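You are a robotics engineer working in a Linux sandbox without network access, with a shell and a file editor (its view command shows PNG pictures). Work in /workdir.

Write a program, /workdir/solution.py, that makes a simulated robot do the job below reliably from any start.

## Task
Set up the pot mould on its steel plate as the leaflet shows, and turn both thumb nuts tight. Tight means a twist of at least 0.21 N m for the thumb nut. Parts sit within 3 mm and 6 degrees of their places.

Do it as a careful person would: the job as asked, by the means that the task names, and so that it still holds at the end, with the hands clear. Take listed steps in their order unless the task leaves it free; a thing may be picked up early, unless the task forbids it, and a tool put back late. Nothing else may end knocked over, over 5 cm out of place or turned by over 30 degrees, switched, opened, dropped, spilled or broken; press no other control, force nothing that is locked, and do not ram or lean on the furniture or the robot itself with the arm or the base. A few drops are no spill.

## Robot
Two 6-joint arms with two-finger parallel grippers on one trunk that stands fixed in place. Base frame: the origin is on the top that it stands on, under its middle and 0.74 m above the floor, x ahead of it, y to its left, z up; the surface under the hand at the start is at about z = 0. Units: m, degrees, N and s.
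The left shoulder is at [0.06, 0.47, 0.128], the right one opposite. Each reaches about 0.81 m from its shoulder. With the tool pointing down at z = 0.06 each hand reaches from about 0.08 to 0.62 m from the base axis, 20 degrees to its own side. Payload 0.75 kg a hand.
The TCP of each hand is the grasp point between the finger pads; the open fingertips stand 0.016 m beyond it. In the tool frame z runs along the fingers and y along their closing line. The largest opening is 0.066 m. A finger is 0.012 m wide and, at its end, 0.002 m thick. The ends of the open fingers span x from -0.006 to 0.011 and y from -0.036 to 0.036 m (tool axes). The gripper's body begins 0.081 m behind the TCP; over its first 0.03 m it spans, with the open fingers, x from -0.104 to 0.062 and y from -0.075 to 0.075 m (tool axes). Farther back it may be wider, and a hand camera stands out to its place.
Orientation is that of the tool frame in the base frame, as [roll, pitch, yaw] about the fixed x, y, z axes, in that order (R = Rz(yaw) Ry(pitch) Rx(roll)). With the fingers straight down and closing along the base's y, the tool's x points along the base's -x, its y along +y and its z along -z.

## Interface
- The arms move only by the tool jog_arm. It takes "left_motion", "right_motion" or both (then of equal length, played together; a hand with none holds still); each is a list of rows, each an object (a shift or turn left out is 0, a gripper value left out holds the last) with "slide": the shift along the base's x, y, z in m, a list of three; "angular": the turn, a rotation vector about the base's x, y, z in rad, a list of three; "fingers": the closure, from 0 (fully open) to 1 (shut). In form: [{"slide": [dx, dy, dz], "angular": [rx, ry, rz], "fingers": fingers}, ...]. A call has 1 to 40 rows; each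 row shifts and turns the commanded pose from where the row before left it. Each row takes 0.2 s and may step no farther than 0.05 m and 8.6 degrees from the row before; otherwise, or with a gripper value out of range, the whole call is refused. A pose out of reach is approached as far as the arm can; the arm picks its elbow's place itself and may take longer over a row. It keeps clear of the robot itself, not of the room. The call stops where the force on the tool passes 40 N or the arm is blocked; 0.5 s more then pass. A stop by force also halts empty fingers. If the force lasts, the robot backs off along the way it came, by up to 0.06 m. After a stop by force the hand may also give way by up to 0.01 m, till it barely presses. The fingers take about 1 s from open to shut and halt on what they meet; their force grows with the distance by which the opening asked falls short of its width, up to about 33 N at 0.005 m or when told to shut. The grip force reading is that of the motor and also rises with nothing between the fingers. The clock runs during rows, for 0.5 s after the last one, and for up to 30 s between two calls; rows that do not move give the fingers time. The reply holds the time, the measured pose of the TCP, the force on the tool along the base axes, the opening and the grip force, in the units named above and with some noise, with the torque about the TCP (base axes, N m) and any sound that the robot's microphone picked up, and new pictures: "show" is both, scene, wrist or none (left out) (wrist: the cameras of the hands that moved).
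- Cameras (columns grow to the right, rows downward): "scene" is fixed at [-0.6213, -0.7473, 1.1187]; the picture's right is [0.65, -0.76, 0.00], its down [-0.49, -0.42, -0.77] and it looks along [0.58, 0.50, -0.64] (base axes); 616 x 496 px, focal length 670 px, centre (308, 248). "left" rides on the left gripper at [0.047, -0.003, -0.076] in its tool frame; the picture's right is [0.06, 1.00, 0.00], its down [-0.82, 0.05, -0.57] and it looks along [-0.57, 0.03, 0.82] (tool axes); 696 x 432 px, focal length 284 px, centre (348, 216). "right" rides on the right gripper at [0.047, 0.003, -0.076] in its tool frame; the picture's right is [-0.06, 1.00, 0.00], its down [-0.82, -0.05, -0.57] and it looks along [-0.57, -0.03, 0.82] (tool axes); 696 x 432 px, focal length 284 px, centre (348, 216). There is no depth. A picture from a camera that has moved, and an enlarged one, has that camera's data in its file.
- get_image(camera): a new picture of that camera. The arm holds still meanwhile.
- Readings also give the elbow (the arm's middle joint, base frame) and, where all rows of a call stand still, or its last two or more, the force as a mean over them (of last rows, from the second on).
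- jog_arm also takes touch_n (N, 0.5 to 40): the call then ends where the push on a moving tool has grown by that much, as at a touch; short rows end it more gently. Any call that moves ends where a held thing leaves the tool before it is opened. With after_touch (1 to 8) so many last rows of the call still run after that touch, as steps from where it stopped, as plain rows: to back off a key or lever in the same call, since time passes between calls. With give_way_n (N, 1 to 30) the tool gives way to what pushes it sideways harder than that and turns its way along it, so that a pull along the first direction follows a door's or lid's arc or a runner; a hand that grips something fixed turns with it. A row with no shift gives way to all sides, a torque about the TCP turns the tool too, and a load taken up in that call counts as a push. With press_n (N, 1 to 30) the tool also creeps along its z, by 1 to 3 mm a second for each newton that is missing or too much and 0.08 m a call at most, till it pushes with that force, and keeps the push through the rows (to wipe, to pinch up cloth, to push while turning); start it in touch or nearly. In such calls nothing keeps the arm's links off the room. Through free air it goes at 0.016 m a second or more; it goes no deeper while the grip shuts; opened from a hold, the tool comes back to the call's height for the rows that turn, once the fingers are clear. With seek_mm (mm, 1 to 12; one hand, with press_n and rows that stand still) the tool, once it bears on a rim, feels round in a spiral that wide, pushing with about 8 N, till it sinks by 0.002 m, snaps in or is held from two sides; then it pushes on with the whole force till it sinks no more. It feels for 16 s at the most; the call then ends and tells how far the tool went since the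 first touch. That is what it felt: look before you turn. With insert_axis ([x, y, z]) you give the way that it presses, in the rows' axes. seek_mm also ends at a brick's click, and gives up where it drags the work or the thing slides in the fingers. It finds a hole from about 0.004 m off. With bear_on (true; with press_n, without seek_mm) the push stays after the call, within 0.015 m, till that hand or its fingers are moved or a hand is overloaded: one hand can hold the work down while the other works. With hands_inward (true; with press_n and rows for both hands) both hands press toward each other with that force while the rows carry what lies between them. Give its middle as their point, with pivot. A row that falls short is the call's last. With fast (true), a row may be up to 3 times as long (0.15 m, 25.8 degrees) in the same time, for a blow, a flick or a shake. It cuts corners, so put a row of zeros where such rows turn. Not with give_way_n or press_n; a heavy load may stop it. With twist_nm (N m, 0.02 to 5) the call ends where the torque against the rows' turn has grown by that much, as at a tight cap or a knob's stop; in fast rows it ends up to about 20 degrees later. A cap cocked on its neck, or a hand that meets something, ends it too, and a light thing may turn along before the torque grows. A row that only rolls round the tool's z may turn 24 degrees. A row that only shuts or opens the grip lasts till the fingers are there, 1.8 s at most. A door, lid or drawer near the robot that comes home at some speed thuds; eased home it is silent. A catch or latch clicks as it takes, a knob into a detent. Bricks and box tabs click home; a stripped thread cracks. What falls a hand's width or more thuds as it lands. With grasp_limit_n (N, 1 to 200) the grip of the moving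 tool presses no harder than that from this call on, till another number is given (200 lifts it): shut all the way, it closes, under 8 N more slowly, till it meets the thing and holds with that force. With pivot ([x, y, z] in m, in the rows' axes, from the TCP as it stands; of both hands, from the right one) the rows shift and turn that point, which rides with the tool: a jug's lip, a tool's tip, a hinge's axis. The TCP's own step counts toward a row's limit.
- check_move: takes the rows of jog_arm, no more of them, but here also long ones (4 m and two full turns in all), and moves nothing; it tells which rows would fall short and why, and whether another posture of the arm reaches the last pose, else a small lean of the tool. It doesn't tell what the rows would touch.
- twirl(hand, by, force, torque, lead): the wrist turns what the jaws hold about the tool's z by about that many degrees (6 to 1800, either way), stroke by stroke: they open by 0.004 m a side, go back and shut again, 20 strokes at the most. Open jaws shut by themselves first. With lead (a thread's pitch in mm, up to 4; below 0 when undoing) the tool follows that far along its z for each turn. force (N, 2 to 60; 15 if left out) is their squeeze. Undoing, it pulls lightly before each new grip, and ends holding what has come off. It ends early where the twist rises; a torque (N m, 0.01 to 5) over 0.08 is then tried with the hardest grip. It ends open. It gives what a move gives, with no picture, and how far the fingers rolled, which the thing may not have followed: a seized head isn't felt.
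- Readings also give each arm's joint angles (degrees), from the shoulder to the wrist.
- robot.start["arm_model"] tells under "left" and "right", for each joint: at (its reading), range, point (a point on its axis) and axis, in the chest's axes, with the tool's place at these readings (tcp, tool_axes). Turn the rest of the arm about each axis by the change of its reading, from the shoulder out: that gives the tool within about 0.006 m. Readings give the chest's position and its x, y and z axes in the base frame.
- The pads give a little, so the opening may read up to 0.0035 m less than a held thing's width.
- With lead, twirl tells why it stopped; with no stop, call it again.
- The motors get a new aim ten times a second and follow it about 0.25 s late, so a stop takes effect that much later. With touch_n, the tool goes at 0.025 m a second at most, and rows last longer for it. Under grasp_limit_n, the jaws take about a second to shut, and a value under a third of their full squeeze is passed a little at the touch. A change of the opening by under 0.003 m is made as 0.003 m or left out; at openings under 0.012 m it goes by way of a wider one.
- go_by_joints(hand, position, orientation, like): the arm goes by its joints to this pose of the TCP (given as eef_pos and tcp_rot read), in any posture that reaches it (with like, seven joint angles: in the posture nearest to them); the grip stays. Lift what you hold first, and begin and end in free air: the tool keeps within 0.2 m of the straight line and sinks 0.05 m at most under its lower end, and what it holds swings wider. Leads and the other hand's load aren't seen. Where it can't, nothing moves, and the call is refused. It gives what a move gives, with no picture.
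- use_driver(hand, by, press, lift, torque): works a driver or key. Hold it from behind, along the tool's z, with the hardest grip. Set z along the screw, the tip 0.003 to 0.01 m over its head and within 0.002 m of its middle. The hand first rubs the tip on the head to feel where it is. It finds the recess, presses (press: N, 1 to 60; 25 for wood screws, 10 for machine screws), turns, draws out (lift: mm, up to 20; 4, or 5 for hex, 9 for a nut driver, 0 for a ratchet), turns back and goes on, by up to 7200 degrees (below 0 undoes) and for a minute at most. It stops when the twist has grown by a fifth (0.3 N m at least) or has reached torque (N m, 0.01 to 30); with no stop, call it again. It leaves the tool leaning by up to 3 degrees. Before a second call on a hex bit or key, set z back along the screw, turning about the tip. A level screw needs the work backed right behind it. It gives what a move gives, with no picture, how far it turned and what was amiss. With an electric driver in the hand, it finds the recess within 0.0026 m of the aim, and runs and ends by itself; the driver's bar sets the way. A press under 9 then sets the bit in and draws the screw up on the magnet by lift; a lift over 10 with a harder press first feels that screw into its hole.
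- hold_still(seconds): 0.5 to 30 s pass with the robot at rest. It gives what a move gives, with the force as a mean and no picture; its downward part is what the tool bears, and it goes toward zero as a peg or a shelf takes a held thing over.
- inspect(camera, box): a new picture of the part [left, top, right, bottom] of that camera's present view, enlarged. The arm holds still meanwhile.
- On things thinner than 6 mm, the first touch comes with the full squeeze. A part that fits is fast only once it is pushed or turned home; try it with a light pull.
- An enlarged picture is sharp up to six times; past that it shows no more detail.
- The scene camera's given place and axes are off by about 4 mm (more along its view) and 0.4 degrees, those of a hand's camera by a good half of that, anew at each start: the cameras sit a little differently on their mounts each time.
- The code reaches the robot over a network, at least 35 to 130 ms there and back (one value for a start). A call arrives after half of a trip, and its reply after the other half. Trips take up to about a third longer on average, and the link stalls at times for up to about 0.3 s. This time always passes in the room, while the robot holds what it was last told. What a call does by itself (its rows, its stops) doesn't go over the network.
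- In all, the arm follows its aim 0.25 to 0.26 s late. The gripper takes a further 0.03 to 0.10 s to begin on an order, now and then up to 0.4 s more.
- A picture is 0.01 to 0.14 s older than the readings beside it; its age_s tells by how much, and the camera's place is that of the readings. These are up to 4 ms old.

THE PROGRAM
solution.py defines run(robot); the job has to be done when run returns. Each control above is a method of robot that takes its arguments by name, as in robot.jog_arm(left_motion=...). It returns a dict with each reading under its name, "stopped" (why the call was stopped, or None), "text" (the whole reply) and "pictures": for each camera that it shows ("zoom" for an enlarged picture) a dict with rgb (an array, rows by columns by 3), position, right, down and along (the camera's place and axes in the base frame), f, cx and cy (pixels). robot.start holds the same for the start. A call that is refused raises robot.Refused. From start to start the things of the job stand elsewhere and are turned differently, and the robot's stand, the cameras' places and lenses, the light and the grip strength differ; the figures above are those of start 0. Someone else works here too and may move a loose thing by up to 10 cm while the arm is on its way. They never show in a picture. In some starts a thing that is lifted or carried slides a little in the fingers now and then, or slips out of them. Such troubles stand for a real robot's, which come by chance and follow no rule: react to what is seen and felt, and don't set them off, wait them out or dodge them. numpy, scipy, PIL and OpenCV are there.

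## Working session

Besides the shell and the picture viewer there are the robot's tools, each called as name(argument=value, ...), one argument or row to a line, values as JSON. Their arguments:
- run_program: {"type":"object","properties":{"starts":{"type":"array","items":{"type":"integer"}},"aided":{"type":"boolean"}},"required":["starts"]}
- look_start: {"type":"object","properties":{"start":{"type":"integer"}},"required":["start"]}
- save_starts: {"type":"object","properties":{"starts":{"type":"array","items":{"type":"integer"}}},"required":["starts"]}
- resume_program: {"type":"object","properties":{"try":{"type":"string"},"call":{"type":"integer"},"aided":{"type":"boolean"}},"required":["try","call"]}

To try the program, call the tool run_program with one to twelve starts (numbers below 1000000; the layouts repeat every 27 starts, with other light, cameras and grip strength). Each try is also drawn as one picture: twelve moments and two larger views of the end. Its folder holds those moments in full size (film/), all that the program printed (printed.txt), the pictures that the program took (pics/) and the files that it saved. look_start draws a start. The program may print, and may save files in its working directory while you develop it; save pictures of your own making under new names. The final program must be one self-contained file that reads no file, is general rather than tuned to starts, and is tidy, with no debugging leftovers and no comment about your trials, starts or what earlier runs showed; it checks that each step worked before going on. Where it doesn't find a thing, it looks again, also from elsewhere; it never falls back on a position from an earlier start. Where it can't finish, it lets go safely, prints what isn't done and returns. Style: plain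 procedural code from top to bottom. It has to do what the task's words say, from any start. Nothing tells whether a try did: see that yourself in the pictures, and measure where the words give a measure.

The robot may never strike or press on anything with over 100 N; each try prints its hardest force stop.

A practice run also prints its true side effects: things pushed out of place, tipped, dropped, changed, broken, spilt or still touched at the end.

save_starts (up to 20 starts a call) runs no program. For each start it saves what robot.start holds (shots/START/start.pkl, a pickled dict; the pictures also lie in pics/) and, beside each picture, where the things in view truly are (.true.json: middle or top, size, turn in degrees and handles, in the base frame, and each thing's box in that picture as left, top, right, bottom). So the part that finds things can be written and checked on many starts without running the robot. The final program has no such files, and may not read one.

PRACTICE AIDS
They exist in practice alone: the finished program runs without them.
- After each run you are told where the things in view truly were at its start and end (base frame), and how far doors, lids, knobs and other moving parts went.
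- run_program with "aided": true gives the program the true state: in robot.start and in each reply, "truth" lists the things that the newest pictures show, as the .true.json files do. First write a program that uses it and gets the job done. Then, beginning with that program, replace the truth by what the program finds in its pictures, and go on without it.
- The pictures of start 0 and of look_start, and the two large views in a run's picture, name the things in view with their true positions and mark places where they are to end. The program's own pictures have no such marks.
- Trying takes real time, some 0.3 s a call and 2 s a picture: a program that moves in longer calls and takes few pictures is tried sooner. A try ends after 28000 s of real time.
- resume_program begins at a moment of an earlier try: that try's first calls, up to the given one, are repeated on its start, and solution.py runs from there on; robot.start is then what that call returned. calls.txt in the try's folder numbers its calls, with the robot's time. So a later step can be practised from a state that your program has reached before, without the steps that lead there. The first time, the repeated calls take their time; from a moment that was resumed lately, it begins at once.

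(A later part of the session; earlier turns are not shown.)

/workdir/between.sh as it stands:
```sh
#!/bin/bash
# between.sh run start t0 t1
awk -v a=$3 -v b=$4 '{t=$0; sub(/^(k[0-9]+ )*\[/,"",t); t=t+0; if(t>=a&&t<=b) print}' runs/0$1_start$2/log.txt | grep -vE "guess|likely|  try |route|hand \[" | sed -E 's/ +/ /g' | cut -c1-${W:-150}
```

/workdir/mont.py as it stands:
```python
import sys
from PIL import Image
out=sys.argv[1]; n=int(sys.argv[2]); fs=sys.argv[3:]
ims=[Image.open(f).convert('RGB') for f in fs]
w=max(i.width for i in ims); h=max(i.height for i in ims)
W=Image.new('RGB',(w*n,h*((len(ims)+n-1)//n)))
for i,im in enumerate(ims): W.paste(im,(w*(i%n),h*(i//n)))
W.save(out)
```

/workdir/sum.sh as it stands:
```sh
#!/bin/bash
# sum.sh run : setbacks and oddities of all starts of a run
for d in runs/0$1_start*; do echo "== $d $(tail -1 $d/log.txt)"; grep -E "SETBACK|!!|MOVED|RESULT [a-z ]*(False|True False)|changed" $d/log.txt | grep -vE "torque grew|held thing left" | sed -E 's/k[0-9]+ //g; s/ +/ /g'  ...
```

run_program(
  starts=[135,136,140,147,148,152,150,126],
)

```text
start 135: the program ran to its end; ended at 1681 s after 817 calls; force stops 0; side effects: none; picture: runs/048_start135/film.png
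truly, at the start (base frame, m): mould plate middle [0.348, -0.043, 0.051], turned -93.0 degrees; mould core middle [0.191, -0.24, 0.023], turned -156.0 degrees; long wall middle [0.361, 0.443, 0.031], turned -18.0 degrees; end wall middle [0.329, 0.305, 0.031], turned -76.0 degrees; long wall middle [0.287, 0.311, 0.031], turned -90.0 degrees; end wall middle [0.445, 0.168, 0.031], turned -113.0 degrees; collar middle [0.541, -0.324, 0.006], turned -112.0 degrees; clamp bar middle [0.239, 0.263, 0.007], turned 86.0 degrees; drain pin middle [0.231, 0.054, 0.03], turned 130.0 degrees; drain pin middle [0.026, 0.189, 0.03], turned 117.0 degrees; thumb nut middle [0.381, 0.22, 0.009], turned -89.0 degrees; thumb nut middle [0.514, -0.044, 0.009], turned -148.0 degrees; pin holder middle [0.418, 0.305, 0.011], turned -90.0 degrees; leaflet middle [0.597, 0.268, 0.133], turned -91.0 degrees
truly, at the end (base frame, m): mould plate middle [0.348, -0.043, 0.051], turned -93.0 degrees; mould core middle [0.348, -0.043, 0.033], turned -93.0 degrees; long wall middle [0.3, -0.04, 0.041], turned -93.0 degrees; end wall middle [0.345, -0.108, 0.041], turned 177.0 degrees; long wall middle [0.396, -0.045, 0.041], turned 87.0 degrees; end wall middle [0.352, 0.023, 0.041], turned 177.0 degrees; collar middle [0.348, -0.043, 0.046], turned -93.0 degrees; clamp bar middle [0.348, -0.044, 0.079], turned 87.0 degrees; drain pin middle [0.349, -0.017, 0.074], turned 138.0 degrees; drain pin middle [0.347, -0.069, 0.074], turned -141.0 degrees; thumb nut middle [0.354, 0.065, 0.095], turned -113.0 degrees; thumb nut middle [0.342, -0.151, 0.095], turned -160.0 degrees; pin holder middle [0.418, 0.305, 0.011], turned -90.0 degrees; leaflet middle [0.597, 0.268, 0.133], turned -91.0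 degrees
The mould is set up and both nuts are tight.

start 136: the program ran to its end; ended at 1805 s after 891 calls; force stops 0; side effects: none; picture: runs/048_start136/film.png
truly, at the start (base frame, m): mould plate middle [0.39, -0.051, 0.051], turned 94.0 degrees; mould core middle [0.098, -0.195, 0.023], turned 113.0 degrees; long wall middle [0.232, 0.206, 0.031], turned 95.0 degrees; end wall middle [0.338, 0.337, 0.031], turned -120.0 degrees; long wall middle [0.216, 0.018, 0.031], turned -95.0 degrees; end wall middle [0.29, 0.199, 0.031], turned -99.0 degrees; collar middle [0.401, -0.305, 0.006], turned -3.0 degrees; clamp bar middle [0.162, 0.054, 0.007], turned 95.0 degrees; drain pin middle [0.448, 0.183, 0.03], turned 77.0 degrees; drain pin middle [0.177, 0.292, 0.03], turned 164.0 degrees; thumb nut middle [0.316, 0.426, 0.009], turned 34.0 degrees; thumb nut middle [0.243, -0.193, 0.009], turned 52.0 degrees; pin holder middle [0.418, 0.305, 0.011], turned -90.0 degrees; leaflet middle [0.594, 0.25, 0.133], turned -90.0 degrees
truly, at the end (base frame, m): mould plate middle [0.39, -0.051, 0.051], turned 94.0 degrees; mould core middle [0.39, -0.051, 0.033], turned 93.0 degrees; long wall middle [0.438, -0.047, 0.041], turned 94.0 degrees; end wall middle [0.386, 0.015, 0.041], turned -176.0 degrees; long wall middle [0.342, -0.053, 0.041], turned -86.0 degrees; end wall middle [0.393, -0.116, 0.041], turned -176.0 degrees; collar middle [0.39, -0.05, 0.046], turned -86.0 degrees; clamp bar middle [0.39, -0.051, 0.079], turned 93.0 degrees; drain pin middle [0.389, -0.025, 0.074], turned 66.0 degrees; drain pin middle [0.392, -0.077, 0.074], turned -88.0 degrees; thumb nut middle [0.383, 0.057, 0.095], turned -38.0 degrees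; thumb nut middle [0.397, -0.159, 0.095], turned 29.0 degrees; pin holder middle [0.418, 0.305, 0.011], turned -90.0 degrees; leaflet middle [0.594, 0.25, 0.133], turned -90.0 degrees
The mould is set up and both nuts are tight.

start 140: the program ran to its end; ended at 2978 s after 1020 calls; force stops 0; side effects: none; picture: runs/048_start140/film.png
truly, at the start (base frame, m): mould plate middle [0.366, -0.086, 0.051], turned -79.0 degrees; mould core middle [0.175, -0.252, 0.023], turned 80.0 degrees; long wall middle [0.069, 0.177, 0.031], turned -100.0 degrees; end wall middle [0.235, 0.285, 0.031], turned -107.0 degrees; long wall middle [0.162, 0.214, 0.031], turned -78.0 degrees; end wall middle [0.348, 0.136, 0.031], turned -69.0 degrees; collar middle [0.459, -0.399, 0.006], turned 106.0 degrees; clamp bar middle [0.158, -0.041, 0.007], turned -112.0 degrees; drain pin middle [0.386, 0.364, 0.03], turned 97.0 degrees; thumb nut middle [0.437, 0.158, 0.009], turned -103.0 degrees; thumb nut middle [0.227, 0.142, 0.009], turned -102.0 degrees; pin holder middle [0.418, 0.305, 0.011], turned -90.0 degrees; leaflet middle [0.594, 0.25, 0.133], turned -90.0 degrees
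truly, at the end (base frame, m): mould plate middle [0.366, -0.086, 0.051], turned -79.0 degrees; mould core middle [0.366, -0.085, 0.033], turned 101.0 degrees; long wall middle [0.319, -0.094, 0.041], turned -79.0 degrees; end wall middle [0.092, -0.026, 0.031], turned -134.0 degrees; long wall middle [0.088, 0.123, 0.078], turned -91.0 degrees; end wall middle [0.348, 0.136, 0.031], turned -69.0 degrees; collar middle [0.459, -0.399, 0.006], turned 106.0 degrees; clamp bar middle [0.158, -0.041, 0.007], turned -112.0 degrees; drain pin middle [0.403, 0.422, 0.03], turned -44.0 degrees; drain pin middle [0.386, 0.364, 0.03], turned 97.0 degrees; thumb nut middle [0.437, 0.158, 0.009], turned -103.0 degrees; thumb nut middle [0.227, 0.142, 0.009], turned -102.0 degrees; pin holder middle [0.418, 0.305, 0.011], turned -90.0 degrees; leaflet middle [0.594, 0.25, 0.133], turned -90.0 degrees
Stopped: no hand can bring the long wall to its seat
Not done: seat the collar, seat the end wall, seat the end wall, seat the bar, seat the long wall, seat the pin, seat the pin, seat the nut, seat the nut, tighten the nut, tighten the nut

start 147: the program ran to its end; ended at 2646 s after 1258 calls; force stops 0; side effects: none; picture: runs/048_start147/film.png
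truly, at the start (base frame, m): mould plate middle [0.396, -0.082, 0.051], turned 1.0 degrees; mould core middle [0.029, -0.233, 0.023], turned -18.0 degrees; long wall middle [0.06, 0.348, 0.031], turned -172.0 degrees; end wall middle [0.236, 0.323, 0.031], turned -97.0 degrees; long wall middle [0.196, 0.229, 0.031], turned 90.0 degrees; end wall middle [0.33, 0.061, 0.031], turned -102.0 degrees; collar middle [0.424, -0.324, 0.006], turned 18.0 degrees; clamp bar middle [0.105, -0.018, 0.007], turned -87.0 degrees; drain pin middle [-0.045, 0.238, 0.03], turned 15.0 degrees; drain pin middle [0.252, 0.062, 0.03], turned -134.0 degrees; thumb nut middle [0.143, 0.146, 0.009], turned -85.0 degrees; thumb nut middle [0.189, -0.192, 0.009], turned -118.0 degrees; pin holder middle [0.318, 0.305, 0.011], turned -90.0 degrees; leaflet middle [0.476, 0.309, 0.133], turned -91.0 degrees
truly, at the end (base frame, m): mould plate middle [0.396, -0.082, 0.051], turned 1.0 degrees; mould core middle [0.396, -0.082, 0.033], turned 2.0 degrees; long wall middle [0.394, -0.034, 0.041], turned -179.0 degrees; end wall middle [0.461, -0.08, 0.041], turned -89.0 degrees; long wall middle [0.397, -0.13, 0.041], turned 1.0 degrees; end wall middle [0.329, -0.083, 0.041], turned -89.0 degrees; collar middle [0.395, -0.082, 0.046], turned 1.0 degrees; clamp bar middle [0.397, -0.081, 0.079], turned -178.0 degrees; drain pin middle [0.37, -0.082, 0.074], turned 133.0 degrees; drain pin middle [0.422, -0.08, 0.074], turned -166.0 degrees; thumb nut middle [0.504, -0.079, 0.095], turned -163.0 degrees; thumb nut middle [0.288, -0.084, 0.095], turned -155.0 degrees; leaflet middle [0.476, 0.309, 0.133], turned -91.0 degrees; pin holder middle [0.318, 0.305, 0.011], turned -90.0 degrees
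The mould is set up and both nuts are tight.

start 148: the program ran to its end; ended at 1743 s after 811 calls; force stops 0; side effects: none; picture: runs/048_start148/film.png
truly, at the start (base frame, m): mould plate middle [0.329, -0.051, 0.051], turned -92.0 degrees; mould core middle [0.012, -0.244, 0.023], turned -85.0 degrees; long wall middle [0.123, 0.24, 0.031], turned -45.0 degrees; end wall middle [0.303, 0.297, 0.031], turned -106.0 degrees; long wall middle [0.208, 0.227, 0.031], turned -91.0 degrees; end wall middle [0.269, 0.151, 0.031], turned -85.0 degrees; collar middle [0.321, -0.33, 0.006], turned 111.0 degrees; clamp bar middle [0.177, -0.053, 0.007], turned -99.0 degrees; drain pin middle [0.274, 0.391, 0.03], turned -106.0 degrees; drain pin middle [0.414, 0.181, 0.03], turned -48.0 degrees; thumb nut middle [0.38, 0.122, 0.009], turned 98.0 degrees; thumb nut middle [0.489, -0.068, 0.009], turned -110.0 degrees; pin holder middle [0.368, 0.305, 0.011], turned -90.0 degrees; leaflet middle [0.546, 0.307, 0.133], turned -90.0 degrees
truly, at the end (base frame, m): mould plate middle [0.328, -0.051, 0.051], turned -92.0 degrees; mould core middle [0.328, -0.051, 0.033], turned -92.0 degrees; long wall middle [0.376, -0.052, 0.041], turned 88.0 degrees; end wall middle [0.326, -0.117, 0.041], turned 178.0 degrees; long wall middle [0.28, -0.049, 0.041], turned -92.0 degrees; end wall middle [0.33, 0.015, 0.041], turned -2.0 degrees; collar middle [0.329, -0.051, 0.046], turned 88.0 degrees; clamp bar middle [0.328, -0.052, 0.079], turned -92.0 degrees; drain pin middle [0.329, -0.025, 0.074], turned -156.0 degrees; drain pin middle [0.328, -0.077, 0.074], turned -66.0 degrees; thumb nut middle [0.331, 0.057, 0.095], turned 68.0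 degrees; thumb nut middle [0.326, -0.159, 0.095], turned -163.0 degrees; pin holder middle [0.368, 0.305, 0.011], turned -90.0 degrees; leaflet middle [0.546, 0.307, 0.133], turned -90.0 degrees
The mould is set up and both nuts are tight.

start 152: the program ran to its end; ended at 1706 s after 739 calls; force stops 0; side effects: none; picture: runs/048_start152/film.png
truly, at the start (base frame, m): mould plate middle [0.243, -0.007, 0.051], turned 86.0 degrees; mould core middle [0.232, -0.244, 0.023], turned -116.0 degrees; long wall middle [0.048, 0.29, 0.031], turned 164.0 degrees; end wall middle [0.157, 0.247, 0.031], turned -105.0 degrees; long wall middle [0.241, 0.271, 0.031], turned -87.0 degrees; end wall middle [0.297, 0.263, 0.031], turned -113.0 degrees; collar middle [0.451, -0.287, 0.006], turned 54.0 degrees; clamp bar middle [0.035, -0.198, 0.007], turned -83.0 degrees; drain pin middle [0.359, 0.129, 0.03], turned -160.0 degrees; drain pin middle [0.372, 0.234, 0.03], turned 21.0 degrees; thumb nut middle [0.189, 0.412, 0.009], turned 164.0 degrees; thumb nut middle [0.484, 0.005, 0.009], turned -152.0 degrees; leaflet middle [0.54, 0.276, 0.133], turned -92.0 degrees; pin holder middle [0.368, 0.355, 0.011], turned -90.0 degrees
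truly, at the end (base frame, m): mould plate middle [0.243, -0.007, 0.051], turned 86.0 degrees; mould core middle [0.244, -0.007, 0.033], turned -94.0 degrees; long wall middle [0.291, -0.01, 0.041], turned 86.0 degrees; end wall middle [0.239, -0.073, 0.041], turned 176.0 degrees; long wall middle [0.195, -0.004, 0.041], turned -94.0 degrees; end wall middle [0.248, 0.058, 0.041], turned 176.0 degrees; collar middle [0.243, -0.007, 0.046], turned 86.0 degrees; clamp bar middle [0.244, -0.008, 0.079], turned -94.0 degrees; drain pin middle [0.246, 0.018, 0.074], turned -165.0 degrees; drain pin middle [0.242, -0.034, 0.074], turned 6.0 degrees; thumb nut middle [0.189, 0.412, 0.009], turned 164.0 degrees; thumb nut middle [0.236, -0.115, 0.095], turned -154.0 degrees; pin holder middle [0.368, 0.355, 0.011], turned -90.0 degrees; leaflet middle [0.54, 0.276, 0.133], turned -92.0 degrees
Stopped: no hand can bring the nut to its seat
Not done: seat the nut, tighten the nut

start 150: the program ran to its end; ended at 2019 s after 952 calls; force stops 0; side effects: none; picture: runs/048_start150/film.png
truly, at the start (base frame, m): mould plate middle [0.355, -0.059, 0.051], turned -75.0 degrees; mould core middle [0.105, -0.152, 0.023], turned -122.0 degrees; long wall middle [0.216, 0.22, 0.031], turned -90.0 degrees; end wall middle [0.334, 0.278, 0.031], turned -114.0 degrees; long wall middle [0.125, 0.194, 0.031], turned -109.0 degrees; end wall middle [0.362, 0.161, 0.031], turned -107.0 degrees; collar middle [0.445, -0.363, 0.006], turned -16.0 degrees; clamp bar middle [0.213, -0.1, 0.007], turned -89.0 degrees; drain pin middle [0.281, 0.254, 0.03], turned -69.0 degrees; drain pin middle [0.262, 0.37, 0.03], turned 150.0 degrees; thumb nut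 middle [0.276, 0.171, 0.009], turned -140.0 degrees; thumb nut middle [0.328, 0.425, 0.009], turned 113.0 degrees; pin holder middle [0.418, 0.305, 0.011], turned -90.0 degrees; leaflet middle [0.597, 0.209, 0.133], turned -91.0 degrees
truly, at the end (base frame, m): mould plate middle [0.355, -0.059, 0.051], turned -75.0 degrees; mould core middle [0.356, -0.059, 0.033], turned -75.0 degrees; long wall middle [0.309, -0.072, 0.041], turned -75.0 degrees; end wall middle [0.338, 0.005, 0.041], turned -165.0 degrees; long wall middle [0.402, -0.047, 0.041], turned 105.0 degrees; end wall middle [0.372, -0.123, 0.041], turned -165.0 degrees; collar middle [0.355, -0.059, 0.046], turned -75.0 degrees; clamp bar middle [0.355, -0.058, 0.079], turned -75.0 degrees; drain pin middle [0.349, -0.034, 0.074], turned -80.0 degrees; drain pin middle [0.362, -0.084, 0.074], turned 162.0 degrees; thumb nut middle [0.384, -0.163, 0.095], turned 114.0 degrees; thumb nut middle [0.327, 0.045, 0.095], turned 26.0 degrees; pin holder middle [0.418, 0.305, 0.011], turned -90.0 degrees; leaflet middle [0.597, 0.209, 0.133], turned -91.0 degrees
The mould is set up and both nuts are tight.

start 126: the program ran to its end; ended at 1860 s after 883 calls; force stops 0; side effects: none; picture: runs/048_start126/film.png
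truly, at the start (base frame, m): mould plate middle [0.338, -0.05, 0.051], turned -90.0 degrees; mould core middle [0.18, -0.232, 0.023], turned -17.0 degrees; long wall middle [0.249, 0.253, 0.031], turned 81.0 degrees; end wall middle [0.337, 0.297, 0.031], turned -94.0 degrees; long wall middle [0.225, 0.027, 0.031], turned 87.0 degrees; end wall middle [0.399, 0.155, 0.031], turned -65.0 degrees; collar middle [0.459, -0.332, 0.006], turned -18.0 degrees; clamp bar middle [0.164, 0.048, 0.007], turned -95.0 degrees; drain pin middle [0.464, 0.101, 0.03], turned 52.0 degrees; drain pin middle [0.343, 0.188, 0.03], turned 152.0 degrees; thumb nut middle [0.301, 0.379, 0.009], turned -90.0 degrees; thumb nut middle [0.524, -0.084, 0.009], turned 75.0 degrees; pin holder middle [0.418, 0.305, 0.011], turned -90.0 degrees; leaflet middle [0.598, 0.247, 0.133], turned -89.0 degrees
truly, at the end (base frame, m): mould plate middle [0.338, -0.05, 0.051], turned -90.0 degrees; mould core middle [0.338, -0.049, 0.033], turned -90.0 degrees; long wall middle [0.291, -0.05, 0.041], turned -90.0 degrees; end wall middle [0.338, -0.115, 0.041], turned -180.0 degrees; long wall middle [0.386, -0.049, 0.041], turned 90.0 degrees; end wall middle [0.338, 0.017, 0.041], turned 0.0 degrees; collar middle [0.338, -0.049, 0.046], turned -90.0 degrees; clamp bar middle [0.338, -0.05, 0.079], turned -90.0 degrees; drain pin middle [0.338, -0.076, 0.074], turned 19.0 degrees; drain pin middle [0.338, -0.023, 0.074], turned 129.0 degrees; thumb nut middle [0.338, 0.058, 0.095], turned -156.0 degrees; thumb nut middle [0.338, -0.158, 0.095], turned 71.0 degrees; pin holder middle [0.418, 0.305, 0.011], turned -90.0 degrees; leaflet middle [0.598, 0.247, 0.133], turned -89.0 degrees
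The mould is set up and both nuts are tight.
```

```bash
cd /workdir; ./sum.sh 48 | cut -c1-200 | head -80; cat ev.sh
```

```text
== runs/048_start126 [1860] END real 1440 cpu 235
== runs/048_start135 [1681] END real 1328 cpu 203
[389] changed 1.3 -0.0 8.6 / 0.0 0.0 0.0 True
[395] changed 1.3 -0.0 8.6 / 0.0 -0.4 0.1 True
[405] RESULT end wall True False 1.9 3.4 -0.0 / -0.0 -0.0 0.2 
== runs/048_start136 [1805] END real 1400 cpu 220
[370] MOVED bar -0.6119078288123609 28.436719914850816
== runs/048_start140 [2978] END real 2187 cpu 847
[1018] changed 0.9 -5.3 15.8 / 5.9 1.1 -0.1 True
[1037] changed 1.0 -6.1 16.0 / 5.7 1.1 -0.1 True
[1160] SETBACK a long wall has fallen over
[1236] SETBACK no hand can bring the end wall to its seat
[1474] changed -7.4 -0.0 4.1 / 0.1 -1.8 -0.0 True
[1487] changed -7.4 -0.0 4.1 / 0.1 -1.8 -0.0 True
[1498] changed -7.4 -0.0 4.1 / 0.1 -1.8 -0.0 True
[1511] RESULT long wall False True -0.1 -2.8 -0.6 / 0.1 -0.5 1.2 
[1804] SETBACK no hand can bring the long wall to its seat
[1976] SETBACK no hand can bring the long wall to its seat
== runs/048_start147 [2646] END real 1772 cpu 290
[698] SETBACK the end wall has slipped out of the fingers
== runs/048_start148 [1743] END real 1326 cpu 195
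== runs/048_start150 [2019] END real 1452 cpu 225
[476] RESULT end wall True False -3.0 2.6 -0.0 / -0.0 0.0 0.2 
[644] SETBACK the bar has slipped out of the fingers
== runs/048_start152 [1706] END real 1336 cpu 285
[1214] SETBACK no hand can bring the nut to its seat
[1259] SETBACK no hand can bring the nut to its seat
[1297] SETBACK no hand can bring the nut to its seat
[1337] SETBACK no hand can bring the nut to its seat
[1377] SETBACK no hand can bring the nut to its seat
[1416] SETBACK no hand can bring the nut to its seat
[1457] SETBACK no hand can bring the nut to its seat
[1498] SETBACK no hand can bring the nut to its seat
[1538] SETBACK no hand can bring the nut to its seat
[1575] SETBACK no hand can bring the nut to its seat
#!/bin/bash
# ev.sh run start [from_time] [to_time]
grep -E "SETBACK|DROP|CLOSE|PLAN|changed|MOVED|PLATE|END|SURVEY|FAILED|RESULT.*(False)" runs/0$1_start$2/log.txt | sed -E 's/k[0-9]+ //g; s/ +/ /g; s/ grip \[[^]]*\]//; s/\[ /[/g' | awk -v a=${3:-110} -v b=${4:-99999} '{t=substr($1,2)+0; if(t>=a&&t<=b) print}' | grep -v "slipped out" | cut -c1-${W:-165}
```

```bash
cd /workdir; ./ev.sh 48 140 100 | head -70; echo; ./ev.sh 48 152 1100 1300 | head -30; grep CK runs/048_start152/log.txt | tail -30 | head -12
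```

```text
[103] SURVEY 3 collar 450.5 -402.1 0.0 / -0.0 0.0 105.5
[103] SURVEY 3 core 169.0 -254.5 -0.0 / -0.0 -0.0 79.3
[103] SURVEY 3 end wall 344.0 131.2 0.0 / 0.0 -0.0 -69.7
[103] SURVEY 3 end wall 236.3 280.5 0.0 / 0.0 0.0 72.3
[103] SURVEY 3 bar 154.7 -43.8 -0.0 / -0.0 0.0 -112.2
[103] SURVEY 3 holder 414.2 301.2 -0.0 / -0.0 -0.0 89.8
[103] SURVEY 3 long wall 164.2 211.6 0.0 / 0.0 0.0 -78.6
[103] SURVEY 3 pin 384.9 358.6 -0.0 / 0.0 0.0 -35.5
[103] SURVEY 3 pin 403.8 417.9 -0.0 / 0.0 0.0 -4.3
[103] SURVEY 3 nut 436.4 151.8 -0.0 / 0.0 -0.0 164.0
[103] SURVEY 3 nut 225.2 138.5 -0.0 / 0.0 0.0 -95.7
[155] SURVEY 7 long wall 69.5 173.8 60.9 /-137.1 -115.9 1.2
[195] CLOSE long wall 0.59 [69. 175. 31.] [-0. 0.01 1. ] 
[195] PLAN core right seated tilt 0 cost 0.1 [0.169 -0.254 -0. ] [0.363 -0.09 0.01 ] [0. 0. 1.]
[267] PLAN long wall right seated tilt 28 cost 1.9 [0.071 0.174 0. ] [0.317 -0.098 0.01 ] [-0. -0. 1.]
[283] PLAN long wall left seated tilt 36 cost 2.6 [0.164 0.212 0. ] [0.408 -0.082 0.01 ] [0. 0. 1.]
[393] PLAN long wall right transfer tilt 135 cost 14.5 [0.064 0.135 0.062] [0.113 0.069 0.078] [1. 0. 0.]
[450] SURVEY 2 long wall 68.8 173.4 63.6 /-137.6 -116.0 0.7
[492] CLOSE long wall 0.58 [70. 175. 30.] [-0. 0.01 1. ] 
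[492] PLAN long wall right seated tilt 28 cost 1.9 [0.072 0.175 0. ] [0.317 -0.098 0.01 ] [-0. -0. 1.]
[542] PLAN long wall right seated tilt 20 cost 0.9 [0.064 0.135 0. ] [0.317 -0.098 0.01 ] [-0. -0. 1.]
[551] PLAN long wall left transfer tilt 180 cost 6.2 [0.061 0.115 0.062] [0.118 0.21 0.062] [0. 0. -1.]
[640] SURVEY 3 long wall 278.6 -55.8 63.7 /112.9 131.7 -1.9
[674] CLOSE long wall 0.42 [346. -6. 8.] [-0. -1. -0.02] 
[740] SURVEY 2 long wall 67.8 171.0 61.2 /136.7 114.7 0.7
[782] CLOSE long wall 0.67 [68. 175. 29.] [-0. 0.01 1. ] 
[782] PLAN long wall right seated tilt 28 cost 1.9 [0.07 0.174 0. ] [0.317 -0.098 0.01 ] [-0. -0. 1.]
[828] PLAN long wall left transfer tilt 170 cost 6.5 [0.059 0.112 0.062] [0.118 0.18 0.062] [0. 0. -1.]
[891] SURVEY 2 long wall 68.4 174.2 69.3 /-137.4 -115.3 0.1
[937] CLOSE long wall 0.61 [68. 176. 29.] [-0. 0.01 1. ] 
[937] PLAN long wall right seated tilt 28 cost 1.9 [0.07 0.175 0. ] [0.317 -0.098 0.01 ] [-0. -0. 1.]
[1018] changed 0.9 -5.3 15.8 / 5.9 1.1 -0.1 True
[1037] changed 1.0 -6.1 16.0 / 5.7 1.1 -0.1 True
[1062] PLAN end wall left seated tilt 28 cost 2.4 [0.236 0.28 0. ] [0.351 -0.025 0.01 ] [-0. 0. 1.]
[1160] SETBACK a long wall has fallen over
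[1202] SURVEY 2 long wall 406.5 -79.1 77.3 /-139.1 113.7 5.1
[1236] CLOSE long wall 0.6 [411. -81. 41.] [0. 0. -1.] 
[1236] SETBACK no hand can bring the end wall to its seat
[1306] SURVEY 2 end wall 348.1 -23.1 12.2 / 0.7 -1.5 10.5
[1333] CLOSE end wall 0.9 [350. -25. 43.] [0. -0.01 1. ] 
[1333] PLAN end wall right transfer tilt 0 cost 5.7 [0.35 -0.025 0.012] [0.09 -0.03 0. ] [0. 0. 1.]
[1405] PLAN long wall left transfer tilt 135 cost 11.7 [0.409 -0.082 0.072] [0.059 0.122 0.078] [-1. 0. 0.]
[1474] changed -7.4 -0.0 4.1 / 0.1 -1.8 -0.0 True
[1487] changed -7.4 -0.0 4.1 / 0.1 -1.8 -0.0 True
[1498] changed -7.4 -0.0 4.1 / 0.1 -1.8 -0.0 True
[1511] RESULT long wall False True -0.1 -2.8 -0.6 / 0.1 -0.5 1.2 
[1569] SURVEY 3 long wall 332.5 -90.3 42.8 / 51.5 68.2 71.3
[1595] CLOSE long wall 0.38 [373. -140. 12.] [-0.03 -1. -0.01] 
[1664] SURVEY 3 long wall 343.0 -80.0 20.5 /-63.5 45.1 -81.3
[1692] CLOSE long wall 0.47 [365. -88. 26.] [-0.01 -0.99 -0.13] 
[1772] SURVEY 4 long wall 348.1 -80.3 8.2 /-60.8 47.5 -72.7
[1804] CLOSE long wall 0.8 [384. -86. 12.] [-0.01 -1. -0.01] 
[1804] SETBACK no hand can bring the long wall to its seat
[1859] SURVEY 2 long wall 346.4 -70.9 11.3 /-55.9 48.7 -67.2
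[1888] CLOSE long wall 0.55 [407. -58. 11.] [0.02 -1. 0.04] 
[1944] SURVEY 2 long wall 355.2 -89.8 4.7 /-71.6 59.8 -62.7
[1976] CLOSE long wall 0.63 [387. -86. 10.] [0.03 -1. 0.02] 
[1976] SETBACK no hand can bring the long wall to its seat
[2046] SURVEY 2 long wall 354.0 -92.4 11.1 /-79.1 64.3 -60.3
[2082] CLOSE long wall 0.71 [387. -86. 10.] [0.02 -1. 0.01] 
[2082] SETBACK no hand can bring the long wall to its seat
[2151] SURVEY 2 long wall 427.3 -47.0 28.3 /-68.7 -92.9 62.9
[2181] CLOSE long wall 0.55 [383. -86. 11.] [-0.03 -1. 0. ] 
[2236] SURVEY 2 long wall 354.5 -90.9 10.7 /-71.9 63.5 -59.9
[2269] CLOSE long wall 0.57 [386. -85. 8.] [-0.05 -1. -0.01] 
[2269] SETBACK no hand can bring the long wall to its seat
[2336] SURVEY 2 long wall 349.5 -100.9 12.6 /-56.2 47.9 -68.2
[2365] CLOSE long wall 0.71 [383. -85. 11.] [0.02 -1. 0.01] 
[2365] SETBACK no hand can bring the long wall to its seat
[2430] SURVEY 2 long wall 355.0 -91.1 9.4 /-72.8 61.6 -59.7

[1214] SETBACK no hand can bring the nut to its seat
[1259] SURVEY 1 nut 185.2 412.7 -0.0 / -0.0 0.0 159.0
[1259] SETBACK no hand can bring the nut to its seat
[1297] SURVEY 1 nut 184.8 412.4 -0.0 / -0.0 -0.0 -65.7
[1297] SETBACK no hand can bring the nut to its seat
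[1416] CK 644
[1416] SETBACK no hand can bring the nut to its seat
[1416] CK 644
[1428] CK 646
[1457] CK 657
[1457] SETBACK no hand can bring the nut to its seat
[1457] CK 657
[1469] CK 659
[1498] CK 670
[1498] SETBACK no hand can bring the nut to its seat
[1498] CK 670
[1510] CK 672
```

View /workdir/runs/048_start140/film.png

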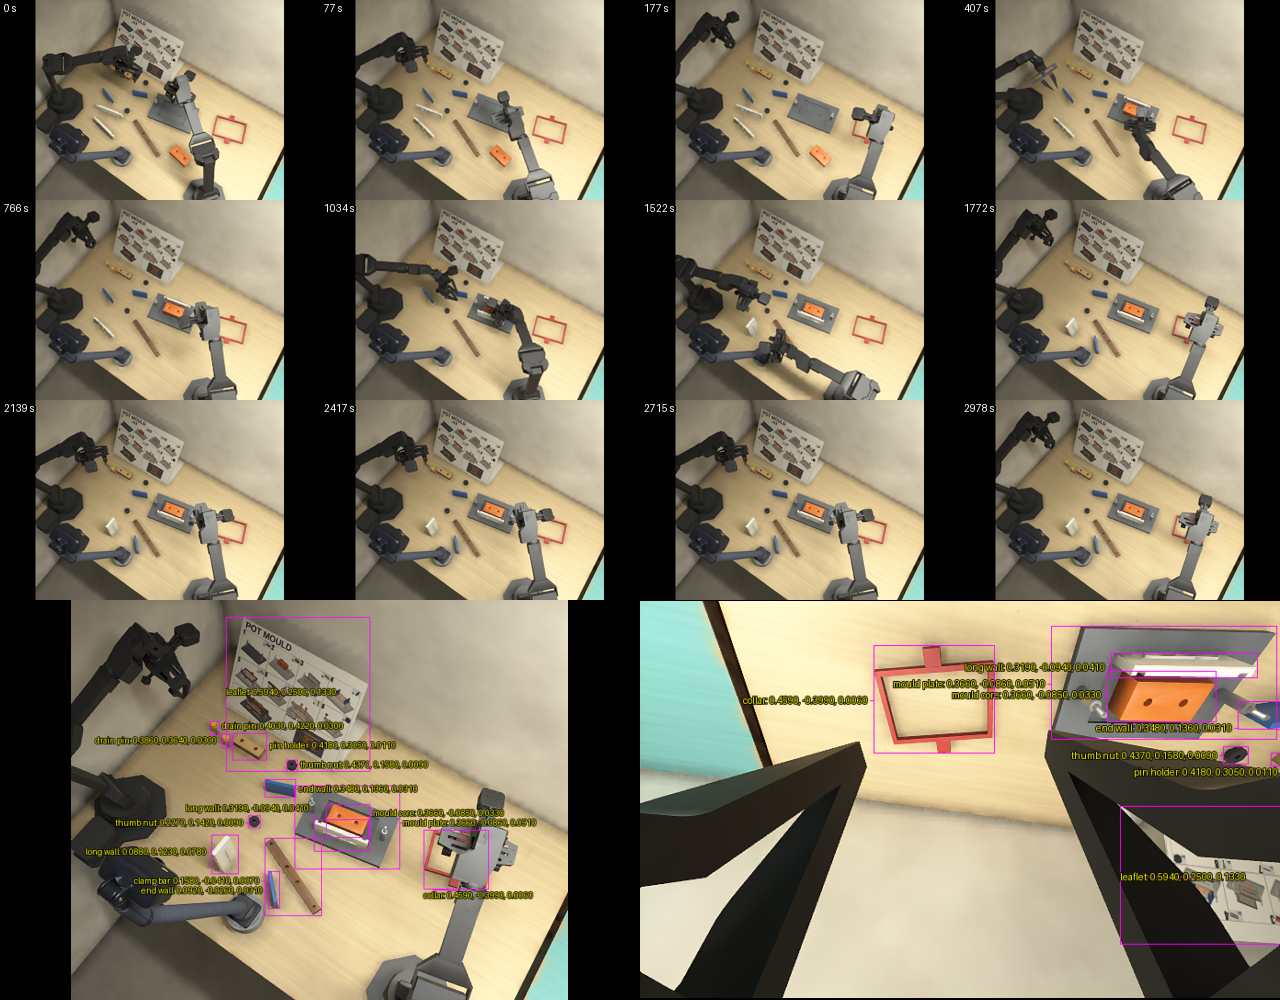

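```bash
cd /workdir; ./between.sh 48 140 100 400 | grep -v "settle\|lower\|route\|CK" | grep -i "long wall\|guess\|look" | cut -c1-170 | head -70
```

```text
[103] SURVEY 3 long wall 164.2 211.6 0.0 / 0.0 0.0 -78.6
[155] SURVEY 7 long wall 69.5 173.8 60.9 /-137.1 -115.9 1.2
[195] CLOSE long wall 0.59 [ 69. 175. 31.] [-0. 0.01 1. ] 
[226] look core 0.7 1.1 0.1 / -0.2 -0.0 0.0 hand 0.0 0.0 -0.9 / 0.4 0.1 -0.0 1.0 220.0
[267] PLAN long wall right seated tilt 28 cost 1.9 grip [ 0. 0. 50.] [0.071 0.174 0. ] [ 0.317 -0.098 0.01 ] [-0. -0. 1.]
[283] look long wall -7.3 -39.6 61.9 / 31.5 177.0 -0.0 hand -0.0 0.0 1.1 / 0.1 0.5 -0.0 0.83 218.0
[283] PLAN long wall left seated tilt 36 cost 2.6 grip [ 0. 0. 50.] [0.164 0.212 0. ] [ 0.408 -0.082 0.01 ] [0. 0. 1.]
[304] look long wall -1.1 -2.0 0.1 / 0.1 -0.2 0.2 hand 0.0 0.0 -1.9 / -0.2 0.4 -0.0 0.75 530.0
[339] work long wall 1.0 0.2 -0.8 / -0.1 0.6 0.1 hand 0.0 1.1 -1.4 / -0.4 0.2 0.0 [0.62 0.61] [0.79 0.97] [839. 536. 225.] []
[364] work long wall -0.8 -0.0 -0.4 / -0.1 -1.1 0.1 hand -0.0 0.2 -0.4 / -0.0 0.2 0.0 [0.66 0.66] [0.72 0.97] [782. 415. 308.] []
[379] work long wall -0.2 0.0 0.1 / -0.0 0.1 0.0 hand 0.2 -0.2 0.1 / 0.2 0.0 -0.1 [0.67 0.67] [0.77 0.97] [785. 420. 307.] []
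[381] work long wall 0.2 -0.0 -0.1 / 0.0 0.2 -0.0 hand -0.2 -0.0 0.2 / -0.1 -0.0 -0.0 [0.69 0.68] [0.76 0.97] [772. 373. 319.] []
k38 k39 [381] dip long wall [4.4 4.4 5.2 5.2] -0.3 -0.4 1.2 / -0.0 0.4 0.1
[385] work long wall -0.4 -0.1 -0.6 / -0.2 -0.9 0.3 hand -0.1 0.4 -0.0 / -0.1 0.0 0.2 [0.67 0.64] [0.71 0.96] [765. 355. 320.] []
[393] work long wall 0.6 -0.5 0.0 / 0.0 -0.0 0.0 hand 0.5 -0.3 0.7 / 0.1 0.1 -0.1 [0.61 0.63] [0.81 0.92] [974. 590. 297.] []
k42 k43 [393] RESULT long wall True True -0.6 -0.5 0.0 / -0.0 0.0 0.0 
[393] PLAN long wall right transfer tilt 135 cost 14.5 grip [-46. -0. 8.] [0.064 0.135 0.062] [0.113 0.069 0.078] [1. 0. 0.]
```

```bash
cd /workdir; ./between.sh 48 140 1100 1240 | grep -v "settle\|lower\|route\|CK" | cut -c1-250 | head -30; sed -n 1,200p src/fit.py
```

```text
[1100] work end wall 0.4 0.1 -0.3 / -0.0 0.4 0.1 hand -0.7 1.9 -1.4 / -0.2 0.0 -0.1 [0.81 0.81] [0.91 1. 0.38 0.5 ] [472. 391. 183. 874. 166.] [' 0.1 
[1129] work end wall -2.4 0.1 1.6 / -0.0 -2.0 0.1 hand 0.0 0.1 0.2 / -0.1 -0.0 -0.1 [0.8 0.81] [0.93 1. 0.42 0.53] [481. 353. 188. 909. 151.] [' -0.1 
k88 k89 [1129] line up -2.1 0.1 -2.4 / -0.1 1.9 0.1 miss 2.19
[1149] work end wall -0.1 0.0 0.1 / -0.0 -0.2 0.0 hand -0.1 -0.1 0.1 / 0.0 -0.1 0.0 [0.83 0.83] [0.94 1. 0.41 0.54] [474. 334. 181. 897. 159.] [' -0.0
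k90 k91 [1149] line up 0.2 0.0 -2.4 / 0.2 0.2 -0.1 miss 0.25
[1151] work end wall -0.1 0.0 -0.1 / -0.0 -0.1 0.0 hand 0.0 0.1 -0.1 / -0.0 -0.0 0.1 [0.83 0.83] [0.94 1. 0.43 0.55] [467. 338. 185. 907. 155.] [' -0.
k92 k93 [1151] dip end wall [3.1 3.1 3.4 3.4] 0.3 0.1 58.7 / 0.1 0.2 0.2
[1155] held at -0.2 0.6 37.6 / -0.3 0.1 0.3
[1160] work end wall -0.7 -0.2 0.0 / 0.0 0.0 0.8 hand 0.3 0.1 -0.3 / -0.1 0.2 -0.1 [0.69 0.7 ] [0.91 0.92 0.37 0.56] [339. 411. 206. 872. 247.] [' -0.
[1202] SURVEY 2 long wall 406.5 -79.1 77.3 /-139.1 113.7 5.1
[1236] close 409.1 -81.2 71.7 /138.1 -114.8 -0.3 0.62 1717.0
[1236] close 409.5 -81.0 65.6 /-106.0 -128.4 20.2 0.35 1443.0
[1236] close 414.7 -82.9 2.6 / 16.0 -12.7 -78.6 0.23 2502.0
[1236] close 408.4 -81.5 9.8 / -0.1 0.3 100.5 0.51 3096.0
[1236] close 392.7 -88.7 3.0 / 0.5 0.1 -79.5 0.29 2563.0
[1236] close 408.7 -81.3 9.5 / -0.1 0.2 100.5 0.51 3111.0
[1236] close 408.7 -81.5 71.8 /138.1 -115.1 -0.3 0.63 1714.0
[1236] close 407.3 -86.8 65.7 /-114.2 -138.7 1.1 0.37 1410.0
[1236] close 411.9 -80.7 12.0 / 71.2 -59.8 -63.4 0.52 546.0
[1236] close 409.3 -119.4 13.2 /-52.8 -69.7 74.1 0.4 292.0
[1236] close 353.3 -126.2 37.6 /-84.2 80.5 -47.8 0.34 573.0
[1236] close 348.3 -110.9 25.3 / 77.4 80.0 74.9 0.24 550.0
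[1236] close 402.6 -66.3 23.4 /-100.4 3.2 12.8 0.16 1010.0
[1236] close 405.9 -104.0 13.8 / 3.3 -127.1 -118.6 0.19 684.0
[1236] close 387.0 -38.7 26.1 / 84.9 10.1 -0.9 0.13 1021.0
[1236] close 372.1 -43.4 14.0 / -8.2 120.4 -130.5 0.13 683.0
[1236] close 339.1 -53.1 60.1 /-81.7 -0.9 -38.4 0.16 1844.0
[1236] close 366.0 -66.4 31.1 /-23.2 -117.5 -131.8 0.15 1107.0
[1236] close 393.7 3.2 15.9 / 84.8 -25.4 -20.3 0.1 845.0
[1236] close 363.9 -3.1 49.5 /-62.0 -65.1 127.8 0.15 1813.0
# ---------------------------------------------------------------- matching shapes to pictures
# A node is a pose that hangs on a parent node (or on the base frame), with or without a shape.
# A view is a picture with the node of its camera.

def node(T, shape=None, parent=None):
    return {"T": T, "shape": shape, "parent": parent}


def world(n):
    return n["T"] if n["parent"] is None else world(n["parent"]) @ n["T"]


def known(n):
    return n["T"] is not None and (n["parent"] is None or known(n["parent"]))


def hangs_on(n, ancestor):
    return n is not None and (n is ancestor or hangs_on(n["parent"], ancestor))


def camera_pose(picture):
    axes = np.array([picture["right"], picture["down"], picture["along"]], float).T
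    return pose(picture["position"], Rotation.from_matrix(axes).as_matrix())


def make_view(picture, camera):
    rgb = np.asarray(picture["rgb"], np.uint8)
    return {"rgb": rgb, "tone": cv2.GaussianBlur(np.log(np.float32(rgb) + 25), (0, 0), 0.7), "camera": camera,
            "f": picture["f"], "centre": np.array([picture["cx"], picture["cy"]]) - 0.5,
            "size": np.array(rgb.shape[1::-1]), "robot": [], "fields": {}}


def project(view, points):
    """Pixels and depths of points of the base frame."""
    p = carry(inv(world(view["camera"])), points)
    return view["centre"] + view["f"] * p[..., :2] / np.maximum(p[..., 2:], 1e-3), p[..., 2]


def in_frame(view, pixels, border=2):
    return ((pixels >= border) & (pixels <= view["size"] - 1 - border)).all(-1)


def hidden(eye, points, bodies):
    """Which points the bodies hide from the eye."""
    covered = np.zeros(len(points), bool)
    rays = points - eye
    for body in bodies:
        shape, T = body["shape"], world(body)
        to_middle = carry(T, shape["middle"]) - eye
        t = np.clip(rays @ to_middle / (rays ** 2).sum(1), 0, 1)
        near = np.flatnonzero(~covered & (np.linalg.norm(t[:, None] * rays - to_middle, axis=1) < shape["radius"]))
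        if len(near):
            normals, offsets = shape["planes"][:, :3], shape["planes"][:, 3] + 0.06 * MM
            d0 = normals @ carry(inv(T), eye) + offsets
            d1 = carry(inv(T), points[near]) @ normals.T + offsets
            cross = d0 / np.where(d0 == d1, 1e-12, d0 - d1)
            enter = np.where(d0 > 0, np.where(d1 > 0, 2, cross), 0)
            leave = np.where((d0 <= 0) & (d1 > 0), cross, 1)
            enter, leave = np.maximum.reduceat(enter, shape["firsts"], 1), np.minimum.reduceat(leave, shape["firsts"], 1)
            covered[near] = ((enter > 0) & (enter < leave)).any(1)
    return covered


def outline(view, body, bodies, spacing=4.0):
    """The body's edge points that the view shows, with their tangents, in the body's frame."""
    shape, T = body["shape"], world(body)
    eye = world(view["camera"])[:3, 3]
    points, tangents = [shape["points"]], [shape["tangents"]]
    for x, radius, z0, z1 in shape["rods"]:
        away = carry(inv(T), eye)[:2] - (x, 0)
        if np.hypot(*away) > 1.2 * radius:
            z = np.arange(z0 + 0.75 * MM, z1, 1.5 * MM)
            for side in (-1, 1):
                a = np.arctan2(away[1], away[0]) + side * np.arccos(radius / np.hypot(*away))
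                points.append(np.c_[0 * z + x + radius * np.cos(a), 0 * z + radius * np.sin(a), z])
                tangents.append(np.tile((0.0, 0.0, 1.0), (len(z), 1)))
    points, tangents = np.concatenate(points), np.concatenate(tangents)
    pixels, depth = project(view, carry(T, points))
    step = np.linalg.norm(project(view, carry(T, points + MM * tangents))[0] - pixels, axis=1)
    keep = np.flatnonzero(in_frame(view, pixels, 4) & (depth > 0.01) & (step > 0.2 * MM * view["f"] / depth))
    travelled = np.cumsum(np.minimum(1.5 * step[keep] / spacing, 1))
    keep = keep[np.diff(np.floor(travelled), prepend=0) > 0]
    keep = keep[~hidden(eye, carry(T, points[keep]), bodies + view["robot"])]
    return points[keep], tangents[keep]


def edge_normals(view, T, points, tangents):
    pixels = project(view, carry(T, points))[0]
    d = project(view, carry(T, points + 0.2 * MM * tangents))[0] - pixels
    return pixels, np.c_[-d[:, 1], d[:, 0]] / np.linalg.norm(d, axis=1, keepdims=True)


def sample(image, pixels):
    pixels = pixels.astype(np.float32)
    return cv2.remap(image, pixels[..., 0], pixels[..., 1], cv2.INTER_LINEAR, borderMode=cv2.BORDER_REPLICATE)


def edge_offsets(view, pixels, normals, reach):
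    """Offsets along the normals of the likeliest few edges, and how clear each is (0 to 1)."""
    steps = np.arange(-np.ceil(reach) - 4, np.ceil(reach) + 5)
    line = pixels[:, None] + steps[:, None] * normals[:, None]
    side = normals[:, None, ::-1] * (1, -1)
    profile = sum(sample(view["tone"], line + k * side) for k in (-1.5, 0, 1.5)) / 3
    slope = (profile[:, 2:] - profile[:, :-2]) / 2
    strength = np.linalg.norm(slope, axis=2)
    before, here, after = strength[:, 2:-4], strength[:, 3:-3], strength[:, 4:-2]
    sharp = here - np.minimum(strength[:, :-6], strength[:, 6:])
    offsets = steps[4:-4] + np.clip((after - before) / (2 * np.maximum(2 * here - before - after, 1e-6)), -0.5, 0.5)
    clear = np.where((here >= before) & (here > after), sharp ** 2 / (sharp ** 2 + 0.03 ** 2) * (sharp > 0.008), 0)
    best = np.argsort(-clear * np.exp(-0.5 * (offsets / reach) ** 2), 1)[:, :4]
    return np.take_along_axis(offsets, best, 1), np.take_along_axis(clear, best, 1)


def fit(views, targets, bodies, free, reaches):
    """Move the free nodes until the targets' edges lie on the edges in the views.

    free lists (node, its expected pose, six standard deviations in its own axes); bodies may hide edges;
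    reaches are the shrinking search distances in mm. Gives the covariance of the free nodes and, for each
    target, the share of its shown edge points that were matched and their number."""
    prior = block_diag(*[T[:3, :3] / part ** 2 @ T[:3, :3].T for _, T, sigma in free for part in sigma.reshape(2, 3)])
    for reach in reaches:
        found = []
        for view in views:
            for k, target in enumerate(targets):
                points, tangents = outline(view, target, bodies)
                if len(points):
                    pixels, normals = edge_normals(view, world(target), points, tangents)
                    scale = view["f"] * MM / np.median(project(view, carry(world(target), points))[1])
                    width = max(reach * scale, 1.5)
                    offsets, clear = edge_offsets(view, pixels, normals, width)
                    found.append((view, k, points, normals, (pixels * normals).sum(1)[:, None] + offsets, clear, width, scale))
        for narrowing in (0.6, 0.45, 0.35):
            H = prior.copy()
            g = prior @ np.concatenate([gap(n["T"], expected) for n, expected, _ in free])
            matched = np.zeros((len(targets), 2))
            for view, k, points, normals, places, clear, width, scale in found:
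                p = carry(world(targets[k]), points)
                pixels, depth = project(view, p)
                misses = places - (pixels * normals).sum(1)[:, None]
                likely = clear * np.exp(-0.5 * (misses / (narrowing * width)) ** 2)
                total = likely.sum(1)
                miss = (likely * misses).sum(1) / (total + 1e-9)
                weight = total / (total + 0.25) / (1.0 + (0.3 * scale) ** 2)
                pull = np.c_[normals * view["f"], -((pixels - view["centre"]) * normals).sum(1)] / depth[:, None]
                pull = pull @ world(view["camera"])[:3, :3].T
                J = np.zeros((len(p), len(prior)))
                for i, (n, _, _) in enumerate(free):
                    sign = hangs_on(targets[k], n) - hangs_on(view["camera"], n)
                    if sign:
                        axes = np.eye(3) if n["parent"] is None else world(n["parent"])[:3, :3]
                        J[:, 6 * i:6 * i + 6] = sign * np.c_[pull @ axes, np.cross(p - world(n)[:3, 3], pull) @ axes]
                H += J.T @ (J * weight[:, None])
                g += J.T @ (weight * miss)
                matched[k] += ((clear > 0.2) & (abs(misses) < max(1.0, 0.4 * scale))).any(1).sum(), len(p)
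            change = np.linalg.solve(H, g)
            for i, (n, _, _) in enumerate(free):
                n["T"] = nudged(n["T"], change[6 * i:6 * i + 6])
    return np.linalg.inv(H), matched[:, 0] / np.maximum(matched[:, 1], 1), matched[:, 1]


def edge_field(view, blur):
    """How strong an edge lies near each pixel, for eight directions of its normal."""
    if blur not in view["fields"]:
        tone = cv2.GaussianBlur(view["tone"], (0, 0), 0.6)
        gx, gy = cv2.Sobel(tone, -1, 1, 0, scale=1 / 8), cv2.Sobel(tone, -1, 0, 1, scale=1 / 8)
        xx, xy, yy = (gx * gx).sum(2), (gx * gy).sum(2), (gy * gy).sum(2)
        strength = np.sqrt(xx + yy)
        strength = np.maximum(strength - cv2.morphologyEx(strength, cv2.MORPH_OPEN, np.ones((5, 5), np.uint8)), 0)
        strength = strength ** 2 / (strength ** 2 + 0.03 ** 2)
        direction = np.arctan2(2 * xy, xx - yy) / 2
        disc = cv2.getStructuringElement(cv2.MORPH_ELLIPSE, (2 * int(blur) + 1,) * 2)
        layers = [strength * np.cos(direction - k * np.pi / 8) ** 16 for k in range(8)]
        view["fields"][blur] = np.array([cv2.GaussianBlur(cv2.dilate(np.uint8(255 * a), disc), (0, 0), 0.5 + blur / 2)
                                         for a in layers])
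    return view["fields"][blur]


def edge_scores(view, body, bodies, poses, blur, most=300):
    """The summed edge support for the body at each of these poses near its own, and the number of points."""
    points, tangents = outline(view, body, bodies)
    if not len(points):
        return np.zeros(len(poses)), 0
    some = np.linspace(0, len(points) - 1, min(most, len(points))).astype(int)
    normals = edge_normals(view, world(body), points[some], tangents[some])[1]
    layer = np.round(np.arctan2(normals[:, 1], normals[:, 0]) * 8 / np.pi).astype(int) % 8
    pixels = project(view, carry_all(poses, points[some]))[0]
    u = np.clip(np.round(pixels), 0, view["size"] - 1).astype(int)
    support = edge_field(view, blur)[layer, u[..., 1], u[..., 0]] * in_frame(view, pixels)
    return support.mean(1) / 255 * len(points), len(points)


def pose_grid(T, pivot, *ranges):
    """Poses round T: every mix of these shifts (mm) and turns (degrees) about the pivot."""
    d = np.stack(np.meshgrid(*ranges, indexing="ij"), -1).reshape(-1, 6)
    R = turn(np.radians(d[:, 3:]))
    poses = np.tile(np.eye(4), (len(d), 1, 1))
    poses[:, :3, :3] = R @ T[:3, :3]
    poses[:, :3, 3] = R @ (T[:3, 3] - pivot) + pivot + d[:, :3] * MM
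    return poses
```

```bash
cd /workdir; grep -n "^k9[0-9]\|^k1[0-1][0-9]" runs/048_start140/log.txt | cut -c1-120 | head; ls runs/048_start140/ | grep -E "k0(9[0-9]|2[0-9])|k10" | tr '\n' ' '; rm -f v/a.png; python3 mont.py v/a.png 2 runs/048_start140/k094_work.png runs/048_start140/k095_work.png runs/048_start140/k096*.png runs/048_start140/k097*.png runs/048_start140/k098*.png runs/048_start140/k099*.png
```

```text
865:k90 k91 [1149]   line up   0.2   0.0  -2.4 /  0.2   0.2  -0.1 miss 0.25
869:k92 k93 [1151]   dip end wall [3.1 3.1 3.4 3.4]   0.3   0.1  58.7 /  0.1   0.2   0.2
874:k94 k95 [1160] SETBACK a long wall has fallen over
946:k96 k97 k98 k99 [1236] CK 435
967:k100 k101 k102 k103 [1333] CK 466
975:k104 [1358]    settle   0.7   0.0   4.5 /  0.3  -0.3  -0.1 miss 1.78
985:k105 k106 [1394]    settle  -0.2  -0.5  -0.6 /  0.0   0.1   0.2 miss 0.25
987:k107 k108 [1394]   line up  -0.7   0.4  -0.8 /  0.1   0.2   0.3 miss 0.36
991:k109 k110 [1398]   held at  -0.4   2.3  -0.1 / -0.3   0.3   0.3
993:k111 k112 [1405]   RESULT end wall True True  -0.1   1.7   0.0 / -0.0   0.0   0.3 
ck1016.pkl k020_work.png k021_work.png k022_work.png k023_work.png k024_work.png k025_work.png k026_work.png k027_work.png k028_work.png k029_work.png k090_work.png k091_work.png k092_work.png k093_work.png k094_work.png k095_work.png k096_close.png k097_close.png k098_close.png k099_close.png k100_close.png k101_close.png k102_close.png k103_close.png k104_look.png k105_work.png k106_work.png k107_work.png k108_work.png k109_work.png 
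```

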